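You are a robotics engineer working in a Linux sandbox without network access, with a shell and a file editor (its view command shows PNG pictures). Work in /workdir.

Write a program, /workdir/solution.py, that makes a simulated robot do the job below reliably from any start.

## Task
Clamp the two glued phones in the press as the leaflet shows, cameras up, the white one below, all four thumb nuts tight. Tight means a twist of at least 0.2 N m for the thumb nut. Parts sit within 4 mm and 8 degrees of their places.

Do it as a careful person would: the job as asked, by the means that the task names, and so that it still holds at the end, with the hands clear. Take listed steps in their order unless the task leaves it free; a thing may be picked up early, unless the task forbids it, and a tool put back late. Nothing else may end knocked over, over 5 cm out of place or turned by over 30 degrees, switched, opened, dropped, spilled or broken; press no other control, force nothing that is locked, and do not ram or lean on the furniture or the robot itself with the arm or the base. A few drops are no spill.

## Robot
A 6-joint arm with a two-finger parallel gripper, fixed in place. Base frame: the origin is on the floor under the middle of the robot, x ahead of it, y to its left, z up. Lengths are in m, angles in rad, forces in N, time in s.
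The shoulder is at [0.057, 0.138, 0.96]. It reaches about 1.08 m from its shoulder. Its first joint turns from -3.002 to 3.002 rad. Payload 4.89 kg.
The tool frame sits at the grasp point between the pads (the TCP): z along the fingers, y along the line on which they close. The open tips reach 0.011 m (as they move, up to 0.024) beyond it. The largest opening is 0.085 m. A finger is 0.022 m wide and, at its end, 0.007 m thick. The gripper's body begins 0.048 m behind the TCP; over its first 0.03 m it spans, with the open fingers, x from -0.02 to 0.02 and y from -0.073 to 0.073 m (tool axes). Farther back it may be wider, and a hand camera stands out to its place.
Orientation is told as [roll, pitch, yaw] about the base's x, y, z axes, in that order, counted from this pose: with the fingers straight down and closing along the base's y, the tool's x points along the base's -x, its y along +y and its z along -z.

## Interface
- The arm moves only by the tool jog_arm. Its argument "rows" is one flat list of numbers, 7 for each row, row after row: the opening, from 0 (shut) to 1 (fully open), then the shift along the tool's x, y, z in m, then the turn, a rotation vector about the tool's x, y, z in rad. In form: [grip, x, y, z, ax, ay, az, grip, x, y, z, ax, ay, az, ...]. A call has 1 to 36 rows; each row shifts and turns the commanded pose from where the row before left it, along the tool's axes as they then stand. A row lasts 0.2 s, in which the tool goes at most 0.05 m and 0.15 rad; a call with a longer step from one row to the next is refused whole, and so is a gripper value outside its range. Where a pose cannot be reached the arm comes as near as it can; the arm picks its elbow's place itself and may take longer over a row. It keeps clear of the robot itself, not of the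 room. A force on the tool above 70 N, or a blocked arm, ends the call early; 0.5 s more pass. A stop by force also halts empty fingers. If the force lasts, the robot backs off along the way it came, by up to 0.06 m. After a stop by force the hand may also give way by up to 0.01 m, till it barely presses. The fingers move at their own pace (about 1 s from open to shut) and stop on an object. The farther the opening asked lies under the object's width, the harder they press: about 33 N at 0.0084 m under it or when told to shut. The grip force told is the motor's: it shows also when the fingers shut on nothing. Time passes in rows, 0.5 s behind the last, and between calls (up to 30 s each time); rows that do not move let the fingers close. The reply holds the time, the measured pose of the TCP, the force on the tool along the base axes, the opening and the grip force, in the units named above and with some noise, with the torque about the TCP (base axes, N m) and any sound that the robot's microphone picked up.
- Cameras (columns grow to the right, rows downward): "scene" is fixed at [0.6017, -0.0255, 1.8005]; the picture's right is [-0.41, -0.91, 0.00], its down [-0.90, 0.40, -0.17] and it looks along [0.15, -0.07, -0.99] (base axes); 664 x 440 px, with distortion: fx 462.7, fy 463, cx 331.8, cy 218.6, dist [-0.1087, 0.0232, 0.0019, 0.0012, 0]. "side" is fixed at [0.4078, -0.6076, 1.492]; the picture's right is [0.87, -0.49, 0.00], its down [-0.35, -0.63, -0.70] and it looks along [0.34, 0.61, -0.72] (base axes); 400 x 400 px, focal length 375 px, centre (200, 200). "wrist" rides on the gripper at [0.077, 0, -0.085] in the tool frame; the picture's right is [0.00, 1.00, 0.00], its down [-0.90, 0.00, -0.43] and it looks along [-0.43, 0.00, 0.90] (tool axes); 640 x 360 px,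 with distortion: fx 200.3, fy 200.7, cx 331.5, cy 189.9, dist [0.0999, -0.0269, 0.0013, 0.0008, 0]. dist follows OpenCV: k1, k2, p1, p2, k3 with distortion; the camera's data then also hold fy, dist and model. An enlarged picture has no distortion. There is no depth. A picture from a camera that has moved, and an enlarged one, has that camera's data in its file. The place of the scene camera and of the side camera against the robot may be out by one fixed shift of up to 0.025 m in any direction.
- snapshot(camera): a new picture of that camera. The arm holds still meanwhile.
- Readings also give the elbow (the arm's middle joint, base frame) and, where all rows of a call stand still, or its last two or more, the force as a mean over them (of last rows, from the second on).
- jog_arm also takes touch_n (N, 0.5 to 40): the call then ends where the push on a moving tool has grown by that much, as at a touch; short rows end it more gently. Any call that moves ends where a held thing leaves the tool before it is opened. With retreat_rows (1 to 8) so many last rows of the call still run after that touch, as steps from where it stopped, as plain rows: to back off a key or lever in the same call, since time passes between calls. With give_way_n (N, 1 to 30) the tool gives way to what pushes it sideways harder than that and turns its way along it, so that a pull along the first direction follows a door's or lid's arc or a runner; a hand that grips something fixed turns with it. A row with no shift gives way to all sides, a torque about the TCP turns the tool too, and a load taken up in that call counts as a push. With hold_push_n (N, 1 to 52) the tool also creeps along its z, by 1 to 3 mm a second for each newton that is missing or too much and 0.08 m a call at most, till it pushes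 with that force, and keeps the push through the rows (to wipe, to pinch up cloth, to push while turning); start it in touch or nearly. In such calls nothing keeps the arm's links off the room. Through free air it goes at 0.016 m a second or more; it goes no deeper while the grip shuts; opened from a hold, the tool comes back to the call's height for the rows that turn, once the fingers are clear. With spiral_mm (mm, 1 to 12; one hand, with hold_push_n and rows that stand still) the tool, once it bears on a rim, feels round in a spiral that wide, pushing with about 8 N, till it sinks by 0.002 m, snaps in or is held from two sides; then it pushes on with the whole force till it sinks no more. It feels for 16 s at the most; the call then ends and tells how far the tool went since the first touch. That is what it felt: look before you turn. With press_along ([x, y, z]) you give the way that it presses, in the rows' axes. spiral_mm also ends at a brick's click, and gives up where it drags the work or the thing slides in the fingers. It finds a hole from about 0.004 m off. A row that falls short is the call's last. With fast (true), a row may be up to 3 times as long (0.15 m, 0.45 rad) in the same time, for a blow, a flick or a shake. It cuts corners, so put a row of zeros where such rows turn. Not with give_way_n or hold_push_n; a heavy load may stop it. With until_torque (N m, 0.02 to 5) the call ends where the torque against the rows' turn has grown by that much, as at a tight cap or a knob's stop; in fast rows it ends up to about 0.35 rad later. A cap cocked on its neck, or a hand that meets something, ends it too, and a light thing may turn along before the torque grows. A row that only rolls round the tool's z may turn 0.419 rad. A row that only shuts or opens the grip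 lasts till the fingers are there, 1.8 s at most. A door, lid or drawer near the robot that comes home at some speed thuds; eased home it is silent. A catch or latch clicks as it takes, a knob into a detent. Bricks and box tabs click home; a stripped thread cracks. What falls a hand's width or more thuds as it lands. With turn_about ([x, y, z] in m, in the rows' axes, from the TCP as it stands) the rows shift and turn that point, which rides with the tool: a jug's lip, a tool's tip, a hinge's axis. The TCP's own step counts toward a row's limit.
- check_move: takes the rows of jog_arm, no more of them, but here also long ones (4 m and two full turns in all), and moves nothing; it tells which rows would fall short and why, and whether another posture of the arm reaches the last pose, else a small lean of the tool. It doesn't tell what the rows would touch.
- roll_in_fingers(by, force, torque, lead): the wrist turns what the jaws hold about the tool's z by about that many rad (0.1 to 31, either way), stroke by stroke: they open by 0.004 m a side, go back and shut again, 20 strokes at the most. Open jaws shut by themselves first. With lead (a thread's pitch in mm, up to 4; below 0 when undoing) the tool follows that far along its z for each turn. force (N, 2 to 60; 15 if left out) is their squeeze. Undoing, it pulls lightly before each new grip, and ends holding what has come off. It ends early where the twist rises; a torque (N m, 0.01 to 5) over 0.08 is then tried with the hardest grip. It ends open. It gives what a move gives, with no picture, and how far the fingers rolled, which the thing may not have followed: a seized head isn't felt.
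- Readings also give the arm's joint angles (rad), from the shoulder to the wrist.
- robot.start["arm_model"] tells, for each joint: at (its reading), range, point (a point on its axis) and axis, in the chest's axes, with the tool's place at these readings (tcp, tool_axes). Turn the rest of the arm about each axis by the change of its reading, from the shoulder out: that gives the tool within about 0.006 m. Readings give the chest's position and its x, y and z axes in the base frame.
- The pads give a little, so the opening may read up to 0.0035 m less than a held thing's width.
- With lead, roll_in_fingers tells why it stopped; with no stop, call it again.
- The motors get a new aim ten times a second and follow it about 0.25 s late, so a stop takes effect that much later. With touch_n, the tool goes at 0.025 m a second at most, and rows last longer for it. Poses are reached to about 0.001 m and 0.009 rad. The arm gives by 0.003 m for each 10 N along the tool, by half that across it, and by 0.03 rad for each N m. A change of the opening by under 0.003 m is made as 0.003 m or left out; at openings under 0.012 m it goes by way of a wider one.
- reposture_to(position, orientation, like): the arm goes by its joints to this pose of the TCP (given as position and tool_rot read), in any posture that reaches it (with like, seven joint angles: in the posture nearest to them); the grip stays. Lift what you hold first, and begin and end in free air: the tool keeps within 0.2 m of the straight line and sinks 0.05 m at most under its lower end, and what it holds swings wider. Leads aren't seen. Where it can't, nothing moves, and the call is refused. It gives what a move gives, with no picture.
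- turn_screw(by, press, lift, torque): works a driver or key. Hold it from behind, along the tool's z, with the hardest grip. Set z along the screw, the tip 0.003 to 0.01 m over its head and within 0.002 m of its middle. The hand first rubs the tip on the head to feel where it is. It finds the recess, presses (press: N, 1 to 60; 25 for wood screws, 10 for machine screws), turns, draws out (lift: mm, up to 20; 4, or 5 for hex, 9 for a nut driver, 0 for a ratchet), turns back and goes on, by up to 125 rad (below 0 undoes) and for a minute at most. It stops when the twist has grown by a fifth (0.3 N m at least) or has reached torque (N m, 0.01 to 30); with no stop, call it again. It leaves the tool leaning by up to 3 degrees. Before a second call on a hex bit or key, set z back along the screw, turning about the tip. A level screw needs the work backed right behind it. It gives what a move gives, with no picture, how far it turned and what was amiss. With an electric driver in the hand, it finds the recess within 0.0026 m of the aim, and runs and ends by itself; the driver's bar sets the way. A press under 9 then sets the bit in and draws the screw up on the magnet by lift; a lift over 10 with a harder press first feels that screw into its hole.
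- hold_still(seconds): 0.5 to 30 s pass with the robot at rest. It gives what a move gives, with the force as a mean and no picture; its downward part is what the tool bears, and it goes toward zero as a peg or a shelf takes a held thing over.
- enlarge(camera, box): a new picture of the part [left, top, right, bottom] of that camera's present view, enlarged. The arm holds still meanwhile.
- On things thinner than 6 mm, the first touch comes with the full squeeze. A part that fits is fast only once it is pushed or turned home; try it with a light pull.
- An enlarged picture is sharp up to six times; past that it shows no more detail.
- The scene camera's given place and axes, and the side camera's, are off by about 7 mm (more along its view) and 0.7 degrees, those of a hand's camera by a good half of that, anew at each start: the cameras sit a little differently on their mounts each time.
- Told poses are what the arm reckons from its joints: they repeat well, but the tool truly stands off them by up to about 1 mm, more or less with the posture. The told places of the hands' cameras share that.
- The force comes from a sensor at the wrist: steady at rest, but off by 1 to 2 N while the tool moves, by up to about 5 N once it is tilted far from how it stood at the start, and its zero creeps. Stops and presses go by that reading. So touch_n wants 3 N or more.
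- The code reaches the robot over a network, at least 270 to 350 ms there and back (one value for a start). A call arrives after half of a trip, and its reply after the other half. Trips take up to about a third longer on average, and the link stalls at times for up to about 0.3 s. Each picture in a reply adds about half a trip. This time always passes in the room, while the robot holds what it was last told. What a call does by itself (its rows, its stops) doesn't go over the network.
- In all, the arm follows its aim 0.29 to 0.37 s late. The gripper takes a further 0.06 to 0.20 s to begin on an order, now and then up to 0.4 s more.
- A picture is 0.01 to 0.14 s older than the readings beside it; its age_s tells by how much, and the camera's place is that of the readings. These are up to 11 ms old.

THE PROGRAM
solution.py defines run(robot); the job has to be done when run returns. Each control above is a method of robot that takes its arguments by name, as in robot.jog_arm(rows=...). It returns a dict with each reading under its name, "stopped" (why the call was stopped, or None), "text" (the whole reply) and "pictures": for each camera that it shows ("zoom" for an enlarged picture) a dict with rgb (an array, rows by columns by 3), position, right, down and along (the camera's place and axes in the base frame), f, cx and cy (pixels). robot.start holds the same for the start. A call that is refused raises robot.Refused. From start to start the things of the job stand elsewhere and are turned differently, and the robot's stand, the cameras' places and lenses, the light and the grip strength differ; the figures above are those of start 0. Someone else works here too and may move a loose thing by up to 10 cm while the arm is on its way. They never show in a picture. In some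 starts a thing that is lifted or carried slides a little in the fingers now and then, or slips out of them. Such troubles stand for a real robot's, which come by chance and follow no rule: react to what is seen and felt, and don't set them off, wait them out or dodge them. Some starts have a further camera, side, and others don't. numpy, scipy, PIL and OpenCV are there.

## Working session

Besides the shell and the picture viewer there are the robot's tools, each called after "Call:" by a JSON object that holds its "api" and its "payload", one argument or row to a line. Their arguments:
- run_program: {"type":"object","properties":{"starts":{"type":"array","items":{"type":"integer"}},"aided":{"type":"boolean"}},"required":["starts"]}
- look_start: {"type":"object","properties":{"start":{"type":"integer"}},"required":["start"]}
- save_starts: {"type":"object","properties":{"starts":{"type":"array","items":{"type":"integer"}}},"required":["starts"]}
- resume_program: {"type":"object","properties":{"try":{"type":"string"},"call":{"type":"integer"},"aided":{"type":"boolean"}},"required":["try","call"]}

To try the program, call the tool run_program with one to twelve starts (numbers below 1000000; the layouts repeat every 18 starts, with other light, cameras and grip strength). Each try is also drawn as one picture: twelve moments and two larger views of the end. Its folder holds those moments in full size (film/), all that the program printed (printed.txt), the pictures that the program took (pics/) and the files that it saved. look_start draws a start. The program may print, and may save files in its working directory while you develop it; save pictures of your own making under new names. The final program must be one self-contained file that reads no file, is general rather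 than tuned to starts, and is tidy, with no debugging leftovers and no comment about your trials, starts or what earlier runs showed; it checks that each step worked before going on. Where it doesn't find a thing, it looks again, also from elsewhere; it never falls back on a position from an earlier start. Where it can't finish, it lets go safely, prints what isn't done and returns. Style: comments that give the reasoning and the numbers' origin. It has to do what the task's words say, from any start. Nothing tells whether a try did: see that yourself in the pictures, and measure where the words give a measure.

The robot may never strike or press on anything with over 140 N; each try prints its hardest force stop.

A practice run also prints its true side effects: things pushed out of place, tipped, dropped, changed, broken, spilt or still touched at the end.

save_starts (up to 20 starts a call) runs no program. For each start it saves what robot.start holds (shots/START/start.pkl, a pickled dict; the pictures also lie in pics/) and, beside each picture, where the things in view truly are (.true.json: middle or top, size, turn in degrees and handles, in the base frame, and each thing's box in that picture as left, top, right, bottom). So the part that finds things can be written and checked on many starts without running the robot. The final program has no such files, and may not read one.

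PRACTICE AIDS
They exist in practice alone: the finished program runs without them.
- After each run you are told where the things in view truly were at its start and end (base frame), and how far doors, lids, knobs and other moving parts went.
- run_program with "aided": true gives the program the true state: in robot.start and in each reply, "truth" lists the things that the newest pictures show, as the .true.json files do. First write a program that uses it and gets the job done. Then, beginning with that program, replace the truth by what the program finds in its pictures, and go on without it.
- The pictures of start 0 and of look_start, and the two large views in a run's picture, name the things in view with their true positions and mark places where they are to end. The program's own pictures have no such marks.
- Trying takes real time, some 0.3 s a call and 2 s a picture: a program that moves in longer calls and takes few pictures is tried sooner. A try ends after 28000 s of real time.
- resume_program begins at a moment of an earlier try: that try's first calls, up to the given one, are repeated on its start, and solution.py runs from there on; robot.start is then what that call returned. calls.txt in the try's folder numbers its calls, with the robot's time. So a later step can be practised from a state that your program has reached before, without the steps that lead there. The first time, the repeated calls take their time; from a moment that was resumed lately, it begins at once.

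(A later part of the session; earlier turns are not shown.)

```bash
cd /workdir && cat parts/10_geometry.py parts/40_arm.py
```

```text
"""Clamp two glued phones in the glue press, step by step as its leaflet shows.

Order: two stop pins, pad, white phone, pad, green phone, pad, press plate, four
buffer sleeves, four thumb nuts.

The scene camera gives a rough map of the bench. The hand camera, calibrated on the
press base, measures each part before it is gripped and again in the fingers, and the
hand is then placed so that the part, not the tool, meets its seat. A part that has been
moved or has slipped out is sought from several sides, gripped as it lies and, if need be,
set upright on the mat first.

Units are m, rad, N and s. A pose is a 4 x 4 matrix in the robot's base frame. A part's
own frame has its origin in the middle of its underside, x along its length and z up.
"""
from collections import namedtuple
from functools import lru_cache
from itertools import product

import cv2
import numpy as np
from scipy.ndimage import map_coordinates
from scipy.spatial.transform import Rotation

MM = 1e-3
DEG = np.pi / 180
UP = np.array([0.0, 0.0, 1.0])


class Trouble(Exception):
    """A step that could not be done, in words for the final report."""


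# ---------------------------------------------------------------- geometry

def turn(vector):
    return Rotation.from_rotvec(vector).as_matrix()


def turn_between(a, b):
    """The shortest rotation vector from one unit vector to another."""
    axis = np.cross(a, b)
    return axis / max(np.linalg.norm(axis), 1e-9) * np.arccos(np.clip(np.dot(a, b), -1, 1))


def heading(yaw):
    return np.array([np.cos(yaw), np.sin(yaw), 0.0])


def pose(position=(0, 0, 0), axes=None):
    frame = np.eye(4)
    frame[:3, 3] = position
    if axes is not None:
        frame[:3, :3] = axes
    return frame


def flat(x, y, z, yaw=0.0):
    return pose((x, y, z), turn([0, 0, yaw]))


def shifted(frame, by):
    return pose(frame[:3, 3] + by, frame[:3, :3])


def inverse(frame):
    return pose(-frame[:3, :3].T @ frame[:3, 3], frame[:3, :3].T)


def apply(frame, points):
    return np.asarray(points) @ frame[:3, :3].T + frame[:3, 3]


def nudge(six):
    """The pose change for a shift and a rotation vector."""
    return pose(six[:3], turn(six[3:]))


def change(start, end):
    """The shift and rotation vector from one pose to another, in the first one's axes."""
    step = inverse(start) @ end
    return np.r_[step[:3, 3], Rotation.from_matrix(step[:3, :3]).as_rotvec()]


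def yaw_of(frame):
    return np.arctan2(frame[1, 0], frame[0, 0])


def lean_of(frame):
    """The angle between a part's z and the vertical."""
    return np.arccos(np.clip(frame[2, 2], -1, 1))


def wrap(angle):
    return (angle + np.pi) % (2 * np.pi) - np.pi


def angle_between(a, b):
    return np.linalg.norm(change(a, b)[3:])


def raised(frame, height):
    return shifted(frame, [0, 0, height])


def apart(a, b):
    """The level distance between two poses."""
    return float(np.hypot(*(a[:2, 3] - b[:2, 3])))


def ring(radius, z, half=(0.0, 0.0), centre=(0.0, 0.0)):
    """Points round a circle or, with half sizes, round a rectangle with such corners."""
    angle = (np.arange(48) + 0.5) * np.pi / 24
    way = np.c_[np.cos(angle), np.sin(angle)]
    xy = radius * way + np.sign(way) * np.maximum(np.array(half) - radius, 0) + centre
    return np.c_[xy, np.full(len(xy), z)]


def in_mm(*sizes):
    return np.array(sizes) * MM


def slab(width, height, radius, bevel):
    return [ring(radius - inset, z, np.array([128 * MM, width]) / 2 - inset)
            for z, inset in ((0, bevel), (bevel, 0), (height - bevel, 0), (height, bevel))]


def drum(radius, low, high, bevel):
    return [ring(radius - inset, z)
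            for z, inset in ((low, bevel), (low + bevel, 0), (high - bevel, 0), (high, bevel))]


def block(size, *levels):
    return [ring(0, z, np.array(size[:2]) / 2) for z in levels]


def filling(size, grow=0.0):
    """Points all through a box or a drum, and which of them lie on its sides."""
    counts = np.rint(size / np.cbrt(size.prod() / 100)).astype(int).clip(2) + 1
    unit = np.stack(np.meshgrid(*(np.linspace(-1, 1, n) for n in counts)), -1).reshape(-1, 3)
    outward = np.abs(unit[:, :2]).max(1)
    if size[0] == size[1]:
        unit[:, :2] *= (outward / np.hypot(*unit[:, :2].T).clip(1e-9))[:, None]
    return unit * (size / 2 + grow) + UP * size[2] / 2, outward == 1


class Kind:
    """A kind of part: its colour, its shape and how it is gripped.

    `pieces` are the corners of its convex pieces, the main one first; `blocks` are the same
    as (z, size) of boxes and drums; `rims` are sharp edges on its top and its underside.
    """

    def __init__(self, name, tint, size, pieces, blocks=None, rims=(), width=None,
                 tip_height=None, reversible=False):
        self.name = name
        self.tint = tint
        self.size = size
        self.pieces = [np.vstack(piece) for piece in pieces]
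        self.body = self.pieces[0]
        self.middle = UP * (self.body[:, 2].min() + self.body[:, 2].max()) / 2
        self.blocks = blocks or [(0, size)]
        self.rims = rims
        self.round = size[0] == size[1]
        self.width = width or size[1]    # as the gripper reads it
        self.tip_height = tip_height     # of the finger tips over the part's underside
        self.reversible = reversible     # the same either way up

    def turned_over(self, frame):
        return frame @ pose(2 * self.middle, turn([np.pi, 0, 0]))


# ---------------------------------------------------------------- the kit

# All sizes are measured in calibrated hand camera pictures. The press's x points to the
# right as seen from the robot, its y to the leaflet; heights count from the bench top.
BASE_SIZE = in_mm(180.3, 100.3, 18)
PIN_HOLES = in_mm((-70, 0, 6), (70, 0, 6))                 # where a seated pin's foot is
RACK_SIZE = in_mm(80, 28, 18)
RACK_HOLES = in_mm((-20, 0, 4), (20, 0, 4))
STUDS = in_mm((48, 33.5), (-48, -33.5), (-48, 33.5), (48, -33.5))    # in crosswise order
STUD_SIZE = in_mm(8, 8, 92.6)
THREAD_PITCH = 1.25 * MM                                   # M8
PLATE_SIZE = in_mm(132, 90.4, 6)
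PHONE_LENS = in_mm(-45, 16, 10)                            # far left corner in the leaflet

BASE = Kind("press base", "grey", BASE_SIZE, [block(BASE_SIZE, BASE_SIZE[2])])
RACK = Kind("pin rack", "dark", RACK_SIZE, [block(RACK_SIZE, 0, RACK_SIZE[2])])
PAD = Kind("silicone pad", "red", in_mm(128, 57, 8), [slab(*in_mm(57, 8, 7, 1))],
           width=55 * MM, tip_height=1.5 * MM, reversible=True)
SQUEEZED_PAD = Kind(PAD.name, "red", PAD.size, [slab(*in_mm(54.8, 8, 7, 1))])
PHONES = WHITE, GREEN = [
    Kind(f"{tint} phone", tint, in_mm(128, 57, 10), [slab(*in_mm(57, 10, 7.5, 1.8))],
         tip_height=1.7 * MM) for tint in ("white", "green")]
PLATE = Kind("press plate", "dark", PLATE_SIZE,
             [block(PLATE_SIZE, 0, PLATE_SIZE[2]), drum(*in_mm(12, 6, 32, 1))],
             blocks=[(0, PLATE_SIZE), (6 * MM, in_mm(24, 24, 26))],
             rims=[ring(5.1 * MM, z, centre=stud) for stud in STUDS for z in in_mm(0, 6)],
             width=24 * MM, tip_height=11 * MM)
PIN = Kind("stop pin", "brass", in_mm(10, 10, 54), [drum(*in_mm(5, 0, 54, 1.2))],
           rims=[ring(3.7 * MM, z) for z in in_mm(0, 54)], tip_height=36 * MM, reversible=True)
SLEEVE = Kind("buffer sleeve", "brass", in_mm(18, 18, 14), [drum(*in_mm(9.1, 0, 14, 0.8))],
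              rims=[ring(4.4 * MM, z) for z in in_mm(0, 14)], tip_height=2.5 * MM, reversible=True)
NUT = Kind("thumb nut", "brass", in_mm(27, 27, 15),
           [drum(*in_mm(13.1, 5, 15, 0.4)), drum(*in_mm(8, 0, 5, 0.4))],
           blocks=[(5 * MM, in_mm(27, 27, 10)), (0, in_mm(16, 16, 5))],
           rims=[ring(4.3 * MM, z) for z in in_mm(0, 15)], width=26 * MM, tip_height=3 * MM)
# An A3 sheet on a stand, leaning back by 25 degrees.
LEAFLET = Kind("leaflet", "white", in_mm(420, 1, 297),
               [[in_mm((x, 0, 0), (x, 125.5, 269)) for x in (-210, 210)]])


class Part:
    """A part and its pose: on the bench, or in the hand's frame while it is held."""

    def __init__(self, kind, frame, strayed=False):
        self.kind = kind
        self.frame = frame
        self.strayed = strayed           # found by a search: it may lie anyhow
        self.lens_evidence = 0.0

    def middle(self):
        return apply(self.frame, self.kind.middle)

    def outline(self):
        return apply(self.frame, np.vstack(self.kind.pieces))

    def solids(self):
        return [(self.frame @ pose(UP * z), size) for z, size in self.kind.blocks]

    def cloud(self, grow=0.0):
        return np.vstack([apply(frame, filling(size, grow)[0]) for frame, size in self.solids()])

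    def note_lens(self, view, hand=np.eye(4)):
        """Turn a phone's frame end for end if its lens is seen at the other end."""
        if self.kind in PHONES:
            # Glare can whiten the lens in one view, so all views count together.
            self.lens_evidence += lens_end(view, hand @ self.frame)
            if self.lens_evidence < 0:
                self.frame = self.frame @ flat(0, 0, 0, np.pi)
                self.lens_evidence *= -1
# ---------------------------------------------------------------- the arm

DOWN = np.diag([-1.0, 1.0, -1.0])    # the tool's axes, straight down at yaw 0
FULL_OPENING = 85 * MM
ROLL_LIMIT = 2.9                     # the last joint ends at 3.05
SWING_LIMIT = -1.85                  # the robot's own body stops the first joint at -1.9
LONGEST_ROW = 48 * MM


def tip_reach(opening):
    """How far the tips stand beyond the TCP: 11 mm open, 24 mm shut, on 57.5 mm links."""
    return np.sqrt((57.5 * MM) ** 2 - (opening / 2 - 5.7 * MM) ** 2) - 33 * MM


def hand_pose(position, yaw, lean=(0, 0, 0)):
    return pose(position, turn([0, 0, yaw]) @ turn(lean) @ DOWN)


def yaw_and_lean(hand):
    """The inverse of hand_pose."""
    lean = turn_between(-UP, hand[:3, 2])
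    yaw = yaw_of(turn(-lean) @ hand[:3, :3] @ DOWN)
    return yaw, turn([0, 0, -yaw]) @ lean


def hand_lean(hand):
    return np.pi - lean_of(hand)


def backed(hand, distance):
    """The hand drawn back along its own axis."""
    return shifted(hand, -distance * hand[:3, 2])


class Arm:
    """Moves the hand to poses. jog_arm takes steps, so the commanded pose is kept here."""

    def __init__(self, robot):
        self.robot = robot
        self.reading = robot.start
        self.aim = self.measured()
        self.opening = FULL_OPENING
        model = robot.start["arm_model"]
        column, shoulder, _, elbow, wrist, knuckle, flange = np.array(model["point"])
        across = np.array(model["axis"][1])
        self.shoulder = column + robot.start["chest position"]
        self.offset = (knuckle - column) @ across
        self.span = sum(np.linalg.norm(np.cross(link, across))
                        for link in (elbow - shoulder, wrist - elbow))
        roll_axis = np.array(model["axis"][6])
        self.wrist_link = np.linalg.norm(np.cross(flange - knuckle, roll_axis))
        self.hand_length = (model["tcp"] - knuckle) @ roll_axis

    def measured(self):
        axes = Rotation.from_euler("xyz", self.reading["tool_rot"]).as_matrix() @ DOWN
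        return pose(self.reading["position"], axes)

    def wrist(self, hand):
        """The middles of the wrist's three housings, and the first joint's angle."""
        knuckle = backed(hand, self.hand_length)[:3, 3]
        radius = max(np.hypot(*(knuckle - self.shoulder)[:2]), self.offset)
        first = self.bearing(knuckle) - np.arcsin(self.offset / radius)
        across = heading(first + np.pi / 2)
        link = np.cross(hand[:3, 2], across)
        corner = knuckle - self.wrist_link * link / np.linalg.norm(link)
        return np.array([knuckle, corner, corner - self.offset * across]), first

    def posture(self, hand):
        """For a pose of the hand: the reach to spare, and the first and last joint's angle."""
        housings, first = self.wrist(hand)
        across = heading(first + np.pi / 2)
        last = np.arctan2(np.cross(across, hand[:3, 1]) @ hand[:3, 2], across @ hand[:3, 1])
        return self.span - np.linalg.norm(housings[2] - self.shoulder), first, last

    def bearing(self, point):
        """The direction of a point from the arm's first axis."""
        return np.arctan2(point[1] - self.shoulder[1], point[0] - self.shoulder[0])

    def within_reach(self, hand):
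        """The pose, drawn in towards the robot as far as need be."""
        while self.posture(hand)[0] < 4 * MM:
            hand = shifted(hand, -2 * MM * heading(self.bearing(hand[:3, 3])))
        return hand

    def send(self, poses, last_opening=None, **guards):
        """Go through the poses, a row each. Gives why the arm stopped, or None."""
        rows = []
        for goal in poses:
            count = int(np.linalg.norm((goal - self.aim)[:3, 3]) / LONGEST_ROW) + 1
            for left in range(count, 0, -1):
                step = change(self.aim, goal) / left
                self.aim = self.aim @ nudge(step)
                rows.append((self.aim, [self.opening / FULL_OPENING, *step]))
        if last_opening is not None:
            self.opening = float(np.clip(last_opening, 0, FULL_OPENING))
            rows.append((self.aim, [self.opening / FULL_OPENING, *np.zeros(6)]))
        for first in range(0, len(rows), 36):
            aims, numbers = zip(*rows[first:first + 36])
            self.aim = aims[-1]
            self.reading = self.robot.jog_arm(rows=np.round(numbers, 9).ravel().tolist(), **guards)
            if self.reading["stopped"]:
                break
        self.follow()
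        return self.reading["stopped"]

    def follow(self):
        """Keep the commanded pose in step with the readings.

        A stop resets it, and so does a row that falls short: such a gap is taken over whole.
        Gaps under 1 mm and 1 degree are mostly friction in the joints and are averaged out.
        """
        gap = change(self.aim, self.measured())
        plain = np.abs(gap) > np.repeat([1 * MM, 1 * DEG], 3)
        self.aim = self.aim @ nudge(gap * np.where(plain, 1.0, 0.3))

    def is_at(self, hand):
        here = self.measured()
        return (np.linalg.norm((here - hand)[:3, 3]) < 4 * MM
                and angle_between(here, hand) < 2 * DEG)

    def path(self, start, goal, step=36 * MM):
        """Poses straight from one to another, turning the way round that the last joint allows."""
        (yaw, lean), (last_yaw, last_lean) = map(yaw_and_lean, (start, goal))
        twist, last_twist = (first - last for _, first, last in map(self.posture, (start, goal)))
        swing = last_twist - twist + wrap(last_yaw - yaw - last_twist + twist)
        way = goal[:3, 3] - start[:3, 3]
        length = np.linalg.norm(way)
        angle = abs(swing) + np.linalg.norm(last_lean - lean)
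        count = int(max(length / step, angle / 0.14)) + 1
        shares = list(np.arange(1, count + 1) / count)
        # A long row is only followed to 1 mm; after a last row of 4 mm it is 0.2 mm.
        if length / count > 8 * MM:
            shares.insert(-1, 1 - 4 * MM / length)
        return [self.within_reach(hand_pose(start[:3, 3] + share * way, yaw + share * swing,
                                            lean + share * (last_lean - lean)))
                for share in shares]

    def move(self, goal, step=36 * MM, rest=0, **guards):
        poses = self.path(self.aim, goal, step)
        return self.send(poses + poses[-1:] * rest, **guards)

    def settle(self, goal, point):
        """Come down to a pose so exactly that a point of the hand is within 0.45 mm."""
        for _ in range(3):
            if self.move(goal, rest=2):
                return
            miss = apply(self.measured(), point) - apply(goal, point)
            log("settle", np.round(miss / MM, 2))  #DBG
            if np.hypot(*miss[:2]) < 0.45 * MM:
                return
            self.move(raised(goal, 4 * MM))
        self.move(goal)

    def grip(self, opening):
        return self.send([], opening)

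    def use(self, skill, **arguments):
        """Call one of the robot's own skills, after which the commanded pose is unknown."""
        self.reading = skill(**arguments)
        self.follow()
        return self.reading

    def width(self):
        return self.reading["gripper_width"]
```

```bash
cd /workdir && cat parts/50_room.py parts/60_bench.py
```

```text
# ---------------------------------------------------------------- room for the hand

FINGER_HALF_WIDTH = 11 * MM
FINGER_PLAY = 9 * MM                 # the fingers open by this much round a part
PUSH_GAP = 6 * MM                    # the fingers come down this far behind what they push
HOUSING_RADIUS = 60 * MM             # of the wrist's joints
MAX_LEAN = 60.5 * DEG                # beyond it the hand's body would meet the bench

# A pose of the hand with a cost for being less than ideal. `width` is what lies between the
# fingers; a `square` grasp holds a part by its sides, so that its pose is known afterwards.
Option = namedtuple("Option", "hand cost width square", defaults=[True])


def finger_sections(width):
    """Cuts through one finger as (z, half x, inner y, outer y), from the tip backwards."""
    tip, inner = tip_reach(width), width / 2
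    return [(tip, FINGER_HALF_WIDTH, inner, inner + 7.5 * MM),
            (tip - 20 * MM, FINGER_HALF_WIDTH, inner, inner + 12 * MM),
            (tip - 40 * MM, 14 * MM, inner, inner + 22 * MM),
            (-48 * MM, 20 * MM, inner, inner + 31 * MM)]


@lru_cache(maxsize=64)
def hand_cloud(width):
    """Points on the hand, with the room that the fingers need to open from `width`."""
    cuts = np.array(finger_sections(width)) + [0, 0, 0, FINGER_PLAY / 2]
    body = in_mm((-48, 20, 0, 0), (-78, 30, 0, 73), (-110, 40, 0, 60), (-200, 45, 0, 45))
    body[0, 3] = cuts[-1, 3]
    points = []
    for sections, across in ((cuts, 3), (body, 9)):
        for a, b in zip(sections, sections[1:]):
            for z, half, inner, outer in np.linspace(a, b, 4):
                points += [(x, side * y, z) for x in np.linspace(-half, half, 5)
                           for y in np.linspace(inner, outer, across) for side in (1, -1)]
    camera = product(in_mm(50, 65, 80, 97), in_mm(-20, -7, 7, 20), in_mm(-110, -90, -72))
    return np.unique(np.round(points + list(camera), 6), axis=0)


def clearances(points, solids):
    """The distance from each (pose, size) to each point; below zero inside."""
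    frames, sizes = (np.array(column) for column in zip(*solids))
    local = (points - frames[:, None, :3, 3]) @ frames[:, :3, :3]
    x, y, z = local.transpose(2, 0, 1)
    half_x, half_y, half_z = sizes.T[..., None] / 2
    beside = np.where(half_x == half_y, np.hypot(x, y) - half_x,
                      np.maximum(np.abs(x) - half_x, np.abs(y) - half_y))
    return np.maximum(beside, np.abs(z - half_z) - half_z)


def grasps(part):
    """Poses of the hand round an upright part.

    A leaning hand reaches farther, but mostly has to set the part down and take it anew.
    """
    kind, frame = part.kind, part.frame
    if kind.round or kind is PLATE:
        yaws, offsets = np.arange(36) * 10 * DEG, [0]
    else:
        yaws, offsets = yaw_of(frame) + np.array([0, np.pi]), in_mm(0, -10, 10, -20, 20)
    for yaw, tilt in product(yaws, np.arange(-45, 46, 5) * DEG):
        axes = hand_pose((0, 0, 0), yaw, (0, tilt, 0))[:3, :3]
        # The lower corner of a leaning finger comes near the part's middle.
        slope = axes[2, 0]
        x = -np.clip(12 * MM * slope, -7 * MM, 7 * MM)
        height = kind.tip_height + (FINGER_HALF_WIDTH - abs(x)) * abs(slope)
        for offset in offsets:
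            spot = apply(frame, [offset, 0, height]) - axes @ [x, 0, tip_reach(kind.width)]
            cost = 6 * (abs(tilt) > DEG) + 15 * abs(tilt) + abs(offset) / (6 * MM)
            yield Option(pose(spot, axes), cost, kind.width)


def pinches(kind):
    """Where a part can be held: the points, the line of closing and the width, in its frame."""
    length, width, height = kind.size
    if kind.round or kind is PLATE:
        heights = {PIN: in_mm(9, 27, 45), PLATE: [20 * MM]}.get(kind, [kind.middle[2]])
        for yaw in np.arange(12) * 15 * DEG:
            yield [z * UP for z in heights], heading(yaw), kind.width
    else:
        yield [(x, 0, height / 2) for x in in_mm(0, -20, 20, -38, 38, -54, 54)], heading(np.pi / 2), kind.width
    if kind.round:
        yield [height / 2 * UP], UP, height
    else:
        x, y = length / 2 - 9 * MM, width / 2 - 7 * MM
        yield [(i * x, j * y, height / 2) for i in (-1, -0.5, 0, 0.5, 1) for j in (-1, 0, 1)
               if abs(i) == 1 or j], UP, height


def grasps_anyhow(part):
    """Poses of the hand round a part in any pose.

    Best are those that lean little, and from which little more lean sets the part upright.
    """
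    kind, frame = part.kind, part.frame
    for points, line, width in pinches(kind):
        by_faces = line is UP
        start = heading(0) if by_faces else -UP
        # Flat sides may be met askew; the fingers then turn the part or hold it by its edges.
        skews = [0] if kind.round or (kind is PLATE and not by_faces) else [0, -12, 12, -24, 24]
        for side, angle, skew in product((1, -1), np.arange(48) * 7.5 * DEG, np.array(skews) * DEG):
            z = turn(line * angle) @ start
            axes = frame[:3, :3] @ np.c_[np.cross(side * line, z), side * line, z] @ turn([skew, 0, 0])
            lean, slant = hand_lean(axes), np.arccos(np.clip(-z[2], -1, 1))
            if lean > MAX_LEAN or (kind is PLATE and not by_faces and slant > MAX_LEAN):
                continue
            over = kind.reversible and slant > np.pi / 2
            cost = (3 * (lean ** 2 + (np.pi - slant if over else slant) ** 2) / (45 * DEG) ** 2
                    + abs(skew) / (3 * DEG) + 4 * (by_faces or skew != 0))
            span = round(width + 24 * MM * abs(np.sin(skew)), 4)
            for point, depth, x in product(points, in_mm(2.5, 5, 9), in_mm(0, -4, 4, -8, 8)):
                if by_faces and not kind.round and (x or depth < 4 * MM):
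                    continue
                # A pin is best held near the end that will be its top.
                aside = (abs(point[2] - (9 if over else 45) * MM) / (4 * MM) if kind is PIN
                         else abs(point[0]) / (12 * MM))
                tip = tip_reach(span) - depth - width / 2 * abs(np.sin(skew))
                yield Option(pose(apply(frame, point) - axes @ [x, 0, tip], axes),
                             cost + aside + (x / (5 * MM)) ** 2 + (10 * MM / depth) ** 2 / 5,
                             span, not (by_faces or skew))


def rests(part, width):
    """Poses of the hand that put the held part down at the origin, as upright as may be.

    Given with each is the lean that is left to the part, from which it falls onto its foot.
    """
    kind = part.kind
    righting = turn_between(-UP, part.frame[:3, 2])
    slant = np.linalg.norm(righting)
    tipping = max(np.arctan(kind.size[1] / kind.size[2]) - 19 * DEG, 1 * DEG)
    # If it cannot be righted in one go, it is laid on its side or its back at a free spot.
    for left in [*np.arange(0, tipping, 7.5 * DEG), *[np.pi / 2] * int(kind.round), np.pi]:
        if abs(slant - left) < MAX_LEAN:
            hand = pose(axes=DOWN @ turn(-righting * (1 - left / max(slant, 1e-9))))
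            load = apply(hand, part.outline())
            gap = max(0, load[:, 2].min() - apply(hand, hand_cloud(width))[:, 2].min() + 1 * MM)
            hand = shifted(hand, -np.r_[load[:, :2].mean(0), load[:, 2].min() - gap])
            cost = left / (6 * DEG) + 2 * (hand_lean(hand) / (45 * DEG)) ** 2 + gap / (2 * MM)
            for yaw in np.arange(24) * 15 * DEG:
                yield Option(flat(0, 0, 0, yaw) @ hand, cost, width)


def pushes(points, way, spacing):
    """Poses of the hand behind a thing, given by its points, that is to be pushed a level way."""
    low, high = points[:, 2].min(), points[:, 2].max()
    behind = np.r_[points[:, :2].mean(0), low + 2.5 * MM]
    behind += way * ((points @ way).min() - behind @ way - PUSH_GAP)
    for side, tilt, y in product((1, -1), np.arange(-45, 46, 5) * DEG, in_mm(0, -4, 4)):
        hand = hand_pose((0, 0, 0), np.arctan2(side * way[1], side * way[0]), (0, tilt, 0))
        cloud = apply(hand, hand_cloud(spacing))
        lowest = cloud[:, 2].min()
        front = (cloud[cloud[:, 2] < lowest + high - low] @ way).max()
        yield Option(shifted(hand, behind - front * way - lowest * UP + y * hand[:3, 1]),
                     10 * abs(tilt) + abs(y) / MM, spacing)
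# ---------------------------------------------------------------- the bench

BENCH_GUESS = 0.75                   # a usual bench height: only where the search begins
CARRY_HEIGHT = 125 * MM              # clears a nut on a stud's tip (106 mm)
SEARCH_HEIGHT = 195 * MM             # clears a pad that stands on end in the press
WORK_AREA = in_mm((-460, -310), (380, 300))    # round the press, from the wall to the next job
# The hand keeps out of these boxes round the press (lowest x, y, highest x, y, height): the
# wall, the things at the back of the bench, the next job and that job's leaflet.
KEEP_OUT = in_mm((-900, -400, -465, 700, 900), (-465, 350, 900, 700, 120),
                 (345, -250, 900, 350, 60), (385, 150, 900, 350, 300))
KIT = {PAD: 3, WHITE: 1, GREEN: 1, PLATE: 1, PIN: 2, SLEEVE: 4, NUT: 4}


class Camera:
    """One of the robot's cameras, with what has been learned about it."""

    def __init__(self, robot, name):
        self.robot = robot
        self.name = name
        self.mount = np.eye(4)
        self.gain = 1.0
        self.plain = View(robot.start["pictures"][name], self.mount)

    def snapshot(self):
        picture = self.robot.snapshot(camera=self.name)["pictures"][self.name]
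        return View(picture, self.mount, self.gain)

    def balance(self, view):
        """Set the colours by the mat in a view. Gives the mat's pixels, or None."""
        mat = mat_pixels(view)
        if mat is not None:
            self.gain = self.gain * MAT_COLOUR / np.median(view.rgb[mat], 0)
        return mat

    def pixels(self, points, told=None):
        return self.plain.project(points, (self.plain.told if told is None else told) @ self.mount)

    def enlarge(self, pixels):
        """An enlarged view that holds these pixels; more than six times adds nothing."""
        size = np.array(self.plain.clear.shape[::-1])
        low, high = np.clip(pixels.min(0), 0, size), np.clip(pixels.max(0), 0, size)
        half = np.maximum((high - low) / 2, size / 12)
        middle = np.clip((low + high) / 2, half, size - half)
        box = [int(round(edge)) for edge in (*(middle - half), *(middle + half))]
        reply = self.robot.enlarge(camera=self.name, box=box)
        _DBG["truth"] = reply.get("truth")  #DBG
        return View(reply["pictures"]["zoom"], self.mount, self.gain)


class Bench:
    """Knows where things are, and takes the hand to them."""

    def __init__(self, robot):
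        self.robot = robot
        self.arm = Arm(robot)
        _DBG["arm"], _DBG["job"] = self.arm, self  #DBG
        self.scene = Camera(robot, "scene")
        self.wrist = Camera(robot, "wrist")
        self.camera_in_hand = inverse(self.arm.measured()) @ self.wrist.plain.told
        self.level = BENCH_GUESS
        self.press = None                # at bench level
        self.mat = None                  # its lowest and highest corner in the press's frame
        self.rack = None
        self.surroundings = []           # as (pose, size), like all obstacles
        self.loose = []
        self.mounted = []
        self.held = None
        self.clue = None                 # where a part that has left the map was last

    # ---- moving

    def holds(self):
        """Is the part still in the fingers? Without it they shut as far as they were told."""
        return self.held is not None and self.arm.width() > self.arm.opening + 2 * MM

    def has_dropped(self):
        return self.held is not None and not self.holds()

    def burden(self):
        """Points on the hand and on what it holds."""
        points = hand_cloud(round(self.arm.width(), 3))
        return points if self.held is None else np.vstack([points, self.held.cloud()])

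    def carry_height(self):
        tops = [part.outline()[:, 2].max() - self.level + 20 * MM for part in self.loose]
        return max(tops + [CARRY_HEIGHT if self.clue is None else SEARCH_HEIGHT])

    def aloft(self, hand, height=None):
        """The pose moved up or down so that the lowest point of hand and load is at `height`."""
        lowest = apply(hand, self.burden())[:, 2].min() - self.level
        return self.arm.within_reach(raised(hand, (height or self.carry_height()) - lowest))

    def go(self, hand, step=36 * MM, floor=None):
        """A move through free air, nowhere lower than `floor`.

        A part that slips out ends it, and the caller sees to that.
        """
        hand = self.arm.within_reach(hand)
        for _ in range(3):
            poses = self.arm.path(self.arm.aim, hand, step)
            if floor:
                poses = [max(at, self.aloft(at, floor), key=lambda at: at[2, 3]) for at in poses]
            stopped = self.arm.send(poses)
            if stopped: log("go stopped:", stopped[:70], self.arm.width())  #DBG
            if self.has_dropped() or self.arm.is_at(hand):
                return
            if stopped and "force" in stopped:
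                break
        log("go failed", show(hand), show(self.arm.measured()), self.arm.reading["joint angles"], self.arm.reading["text"][:300])  #DBG
        raise Trouble(f"the arm did not get through ({stopped or 'out of reach'})")

    def rise(self):
        """Lift to carrying height; straight up for the first 4 cm, out of holes and off studs."""
        top = self.aloft(self.arm.aim)
        climb = top[2, 3] - self.arm.aim[2, 3]
        if apart(top, self.arm.aim) > 1 * MM and climb > 45 * MM:
            self.go(raised(self.arm.aim, 40 * MM), step=20 * MM)
        if climb > 3 * MM and not self.has_dropped():
            self.go(top, step=25 * MM)

    def travel(self, hand, height=None):
        """Over everything on the bench, and round what is taller, to above a pose."""
        self.rise()
        for stop in self.route(self.arm.aim, self.aloft(hand, height)):
            if not self.has_dropped():
                self.go(stop, floor=min(height or 1, self.carry_height()) - 3 * MM)

    def route(self, start, goal):
        """The stops of a way that is straight or, near the leaflet or the wall, by the mat's front."""
        def in_front(hand):
            local = apply(inverse(self.press), hand[:3, 3])
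            local[:2] = np.clip(local[:2], [self.mat[0, 0] + 50 * MM, -1], [self.mat[1, 0] - 70 * MM, -30 * MM])
            return pose(apply(self.press, local), hand[:3, :3])

        def room(poses):
            return min(self.gaps(hand, self.burden(), self.surroundings).min() for hand in poses)

        if not self.surroundings:
            return [goal]
        routes = ([goal], [in_front(start), goal], [in_front(goal), goal],
                  [in_front(start), in_front(goal), goal])
        enough = min(25 * MM, room([start, goal]) - 3 * MM)
        return max(routes, key=lambda stops: min(enough, room(
< truncated lines 298-311 >
... part.solids()]
                + self.surroundings)

    def gaps(self, hand, points, solids):
        """How far the wrist and some points of the hand stay from each obstacle."""
        return np.minimum(clearances(apply(hand, points), solids).min(1),
                          clearances(self.arm.wrist(hand)[0], solids).min(1) - HOUSING_RADIUS)

    def off_mat(self, points):
        """How far points stand out beyond the mat."""
        local = apply(inverse(self.press), points)[:, :2]
        return max((self.mat[0] - local).max(), (local - self.mat[1]).max())

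    def strain(self, option, solids, target, load):
        """What a pose of the hand costs for want of reach and room: endless without them."""
        hand, cloud = option.hand, hand_cloud(option.width)
        points = apply(hand, cloud)
        if hand_lean(hand) > MAX_LEAN or points[:, 2].min() < self.level + 0.8 * MM:
            return np.inf
        spare, first, last = self.arm.posture(hand)
        spare = min(spare, self.arm.posture(raised(hand, 45 * MM))[0])
        if (spare < 6 * MM or first < SWING_LIMIT or abs(last) > ROLL_LIMIT
                or self.arm.wrist(hand)[0][:, 2].min() < self.level + HOUSING_RADIUS
                or target and clearances(points, target).min() < -1.5 * MM):
            return np.inf
        gaps = self.gaps(hand, cloud if load is None else np.vstack([cloud, load]), solids)
        if gaps.min() < 0:
            return np.inf
        # Only the mat is known for sure to hold nothing but the job's own things.
        local = apply(inverse(self.press), points)
        beyond = max(self.mat[0, 0] - local[:, 0].min(), *(local[:, :2].max(0) - self.mat[1]), 0)
        return ((np.clip(12 * MM - gaps, 0, None) ** 2).sum() / (4 * MM) ** 2
                + 2 * (beyond / (50 * MM)) ** 2 + 4 * max(0, 1 - spare / (25 * MM))
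                + 0.3 * abs(last - self.arm.posture(self.arm.aim)[2]))

    def best(self, options, around=None, load=None):
        """The best option that is in reach and has room, or None.

        `around` is a part that the fingers are to go round, `load` more points that need room.
        """
        solids, target = self.solids(but=around), around and around.solids()
        chosen, lowest = None, np.inf
        t0, n = _time.time(), 0  #DBG
        for option in sorted(options, key=lambda option: option.cost):
            if option.cost >= lowest:
                break
            n += 1  #DBG
            cost = option.cost + self.strain(option, solids, target, load)
            if cost < lowest:
                chosen, lowest = option, cost
        if chosen and chosen.width < FULL_OPENING: log("  best of %d (%.1fs) cost %.1f/%.1f gap %.1f" % (n, _time.time() - t0, chosen.cost, lowest, self.gaps(chosen.hand, hand_cloud(chosen.width), solids).min() / MM), "yaw/lean", *[np.round(np.array(a) / DEG) for a in yaw_and_lean(chosen.hand)], "spare %.3f j6 %.2f" % self.arm.posture(chosen.hand)[::2], "w %.1f" % (chosen.width / MM), chosen.square)  #DBG
        if not chosen: log("  best of %d: none" % n)  #DBG
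        return chosen

    # ---- looking

    def look(self, points, margin):
        """An enlarged hand camera view of some points and a margin round them."""
        hand = self.arm.measured()
        around = np.vstack([points + margin * way for way in np.vstack([np.eye(3)[:2], -np.eye(3)[:2]])])
        view = self.wrist.enlarge(self.wrist.pixels(around, hand @ self.camera_in_hand))
        # Only a finger's near half can hide what lies between the fingers.
        for side in (1, -1):
            view.hide(apply(self.hand_in(view), [
                (x, side * (y + 0.5 * MM), z) for z, half, inner, outer
                in finger_sections(self.arm.width()) for x in (0, half) for y in (inner, outer)]))
        return view

    def hand_in(self, view):
        """The hand's pose at a view; the camera's told pose has more digits than the tool's."""
        return view.told @ inverse(self.camera_in_hand)

    def spot_press(self):
        """The press as the scene camera sees it, with the arm out of the way."""
        for attempt in range(3):
            view = self.scene.snapshot() if attempt else self.scene.plain
            mat = self.scene.balance(view)
            middle = self.arm.aim[:3, 3]
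            if mat is not None:
                ray = view.camera[:3, :3] @ [*(np.median(np.argwhere(mat), 0)[::-1] - view.centre)
                                             / view.focal, 1]
                middle = view.camera[:3, 3] + ray * (self.level - view.camera[2, 3]) / ray[2]
            self.park(middle)
            found = find([self.scene.snapshot()], BASE, np.r_[middle[:2], self.level], 0.35,
                         depth=30 * MM)
            if found and found[0][0] > 0.55:
                return self.facing_robot(found[0][1])
        raise Trouble("the press is not to be seen")

    def facing_robot(self, press):
        """The press looks the same from both sides; its y is to point away from the robot."""
        away = press[:2, 1] @ (press[:2, 3] - self.arm.shoulder[:2]) > 0
        return press if away else press @ flat(0, 0, 0, np.pi)

    def calibrate(self):
        """Measure the press and the bench height, and correct both cameras by them."""
        spotted = self.spot_press()
        self.level = spotted[2, 3]
        press = self.approach_press(spotted)
        self.level = press[2, 3]
        # Opposite views cancel the camera's error; two heights and side steps tell a turn
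        # of the camera from a shift.
        sights = []
        for yaw, x, y, height in ((180, 0, 0, 0.17), (90, 0.04, -0.02, 0.125),
                                  (90, -0.04, -0.02, 0.17), (0, 0, 0, 0.115)):
            self.travel(hand_pose(apply(press, [x, y, 0]), yaw_of(press) + yaw * DEG), height)
            view = self.look(apply(press, BASE.body), 20 * MM)
            frame, score = refine(view, BASE, press, 12 * MM, 15 * MM)
            log("calib", round(score, 2), show(inverse(press) @ frame), sketch(view, [(BASE, frame)], "base"))  #DBG
            if score > 0.45:
                sights.append((view, frame))
        if len(sights) < 3:
            raise Trouble("the press could not be measured")
        press = adjust(press, sights, 30 * MM)[0]
        self.level = press[2, 3] = self.feel_top(press) - BASE_SIZE[2]
        self.press, self.wrist.mount = adjust(press, sights, 0)
        log("press", show(self.press), "mount", show(self.wrist.mount), "scene", show(inverse(self.press) @ spotted))  #DBG
        told = self.scene.plain.told
        self.scene.mount = inverse(told) @ self.press @ inverse(spotted) @ told

    def approach_press(self, spotted):
        """Find the press with the hand camera; the scene camera is off by up to 3 cm."""
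        for attempt, yaw in enumerate((90, 180, 0)):
            self.travel(hand_pose(apply(spotted, [0, -0.03, 0]), yaw_of(spotted) + yaw * DEG), 0.19)
            if attempt == 0:
                self.wrist.balance(self.wrist.snapshot())
            view = self.look(apply(spotted, BASE.body), 70 * MM)
            found = [pair for step in in_mm(-45, -30, -15, 0, 15, 30, 45)
                     for pair in find([view], BASE, spotted[:3, 3] + [0, 0, step], 0.17, depth=15 * MM)]
            score, press = max(found, key=lambda pair: pair[0], default=(0, None))
            log("first sight", round(score, 2))  #DBG
            if score > 0.5:
                return self.facing_robot(press)
        raise Trouble("the hand camera does not find the press")

    def feel_top(self, press):
        """The height of the press's top, by a touch of the shut fingers."""
        hand = hand_pose(apply(press, [0, 0, BASE_SIZE[2] + tip_reach(0)]), yaw_of(press))
        self.arm.opening = 0.0
        self.travel(hand)
        self.go(raised(hand, 20 * MM))
        if not self.arm.move(raised(hand, -25 * MM), step=1.5 * MM, touch_n=3.5):
            raise Trouble("the press is not where it was seen")
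        self.arm.use(self.robot.hold_still, seconds=0.5)
        log("touch", self.arm.reading["position"], "off by %.1f" % ((self.arm.measured() - hand)[2, 3] / MM))  #DBG
        return self.arm.measured()[2, 3] - tip_reach(0)

    # ---- the map of loose parts

    def missing(self, kind):
        """How many parts of a kind are neither mounted nor on the map."""
        return KIT[kind] - sum(part.kind is kind for part in self.mounted + self.loose)

    def known(self):
        return ([Part(BASE, self.press)] + [self.rack] * (self.rack is not None)
                + self.mounted + self.loose)

    def in_work_area(self, point):
        local = apply(inverse(self.press), point)[:2]
        return (WORK_AREA[0] < local).all() and (local < WORK_AREA[1]).all()

    def overview(self):
        """The work area in four enlarged pictures of the scene camera."""
        self.park(self.press[:3, 3])
        corners = self.scene.pixels(apply(self.press, list(product(*WORK_AREA.T, [0]))))
        low = np.maximum(corners.min(0), 0)
        size = np.minimum(corners.max(0), self.scene.plain.clear.shape[::-1]) - low
        return [self.scene.enlarge(low + size * (0.44 * np.array([i, j]) + [[0], [0.56]]))
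                for i in (0, 1) for j in (0, 1)]

    def survey(self):
        """Map the mat, the leaflet and the parts as they lie at the start."""
        views, centre = self.overview(), self.press[:3, 3]
        self.mat = mat_corners(views, self.press)
        log("mat", np.round(self.mat.ravel() / MM))  #DBG
        self.surroundings = [(self.press @ flat(*(box[:2] + box[2:4]) / 2, 0), np.r_[box[2:4] - box[:2], box[4]])
                             for box in KEEP_OUT] + [self.find_leaflet()]
        sightings = [(score, kind, frame) for kind in [RACK, *KIT] if kind is not PIN
                     for score, frame in find(views, kind, centre, 0.52)]
        for score, kind, frame in sorted(sightings, key=lambda sighting: -sighting[0]):
            frame[2, 3] = self.level
            taken = any(apart(frame, other.frame) < 0.4 * (kind.size[1] + other.kind.size[1])
                        for other in self.known())
            if taken or not self.in_work_area(frame[:3, 3]):
                continue
            if kind is RACK:
                self.rack = self.rack or Part(RACK, frame)
            elif self.missing(kind):
                self.loose.append(Part(kind, frame))
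                self.loose[-1].note_lens(best_view(views, frame))
            log("  stock", kind.name, round(score, 2), np.round((inverse(self.press) @ frame)[:2, 3] / MM))  #DBG
        for hole in RACK_HOLES if self.rack else ():
            frame = self.rack.frame @ pose(hole)
            frame, score = refine(best_view(views, frame), PIN, frame, 4 * MM, 0)
            self.loose += [Part(PIN, frame)] * (score > 0.25)

    def find_leaflet(self):
        """The leaflet on its light stand behind the mat, as an obstacle with a margin."""
        guess = self.press @ flat(50 * MM, self.mat[1, 1] + 65 * MM, 0)
        guesses = grid(x=(-0.12, 0.12, 0.008), y=(-0.07, 0.07, 0.004), yaw=(-0.35, 0.35, 0.025))
        frame, share = fit([self.scene.snapshot()], LEAFLET, guess, [0.05, 0.05, 0.003, 0.01, 0, 0.2],
                           guess, guesses, 4 * MM)
        log("leaflet", round(share, 2), show(inverse(self.press) @ frame))  #DBG
        size = LEAFLET.size + in_mm(30, 30, 30)
        if share < 0.4:
            # Not made out: keep clear of all the room that it could take up.
            frame, size = guess, size + in_mm(140, 80, 0)
        return frame @ pose(axes=turn([-25 * DEG, 0, 0])), size

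    # ---- searching

    def forget(self, part):
        """Take a part that is not where it was thought to be off the map."""
        self.loose.remove(part)
        self.clue = part.middle()

    def search(self, kind, seats):
        """Find a part that is not on the map. Gives whether one was found."""
        for spot in self.likely_spots(kind):
            self.clue = spot
            score, part = self.examine(kind, spot, seats)
            if score > 0.15 and np.hypot(*(part.middle() - spot)[:2]) > 70 * MM:
                score, part = self.examine(kind, part.middle(), seats)
            if score > 0.52:             # parts score 0.6 and more, look-alikes under 0.5
                self.loose.append(part)
                self.clue = None
                return True
        return False

    def likely_spots(self, kind):
        """Where it was last, then where the scene camera sees its like, then all over the mat."""
        tried = [self.clue] * (self.clue is not None)
        yield from tried
        views, centre = self.overview(), self.press[:3, 3]
        for view in views:
            view.hide(apply(self.surroundings[-1][0], filling(self.surroundings[-1][1])[0]))
            for part in self.known():
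                if part.kind.tint == kind.tint:
                    view.hide(part.cloud(4 * MM))
        spots = [frame[:3, 3] for _, frame in find(views, kind, centre, 0.52)]
        spots = [spot for spot in spots + list(blots(views, kind, centre, 0.52)) if self.in_work_area(spot)]
        log("  spots", np.round(apply(inverse(self.press), np.reshape(spots, (-1, 3)))[:, :2] / MM).tolist())  #DBG
        for spot in spots[:5] + list(apply(self.press, list(product((0, -0.22, 0.22), (0.03, -0.14), [0])))):
            if all(np.hypot(*(spot - other)[:2]) > 50 * MM for other in tried):
                tried.append(spot)
                yield spot

    def examine(self, kind, spot, seats):
        """Look at a spot from five sides. Gives the likeliest new part there, and its score."""
        spot = np.r_[spot[:2], self.level]
        self.rise()
        self.arm.grip(FULL_OPENING)
        stands = [self.best(
            Option(self.aloft(hand_pose(spot - back * heading(yaw + by), yaw + by)),
                   abs(by) / (6 * DEG) + abs(back - 110 * MM) / (15 * MM), FULL_OPENING)
            for by, back in product(np.array([0, -18, 18]) * DEG, np.arange(-90, 280, 40) * MM))
            for yaw in yaw_of(self.press) + (18 + 72 * np.arange(5)) * DEG]
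        views = []
        for stand in sorted(filter(None, stands), key=lambda stand: self.arm.posture(stand.hand)[2]):
            self.travel(stand.hand)
            views.append(self.look(np.array([spot, spot + 80 * MM * UP]), SEARCH_HALF))
        if len(views) < 2:
            return 0.0, None
        dump(kind, spot, views, self, seats)  #DBG
        mat = apply(self.press, list(product(*self.mat.T, [0])))
        score, part = make_out(views, Space(views, kind, spot, self.known(), self.solids(), mat), kind, seats)
        log("examined", kind.name, np.round(apply(inverse(self.press), spot)[:2] / MM), "score %.2f at" % score, np.round(apply(inverse(self.press), part.middle()) / MM, 1), "lean %.0f" % (lean_of(part.frame) / DEG), sheet(views, part), check_truth(part))  #DBG
        return score, part
```

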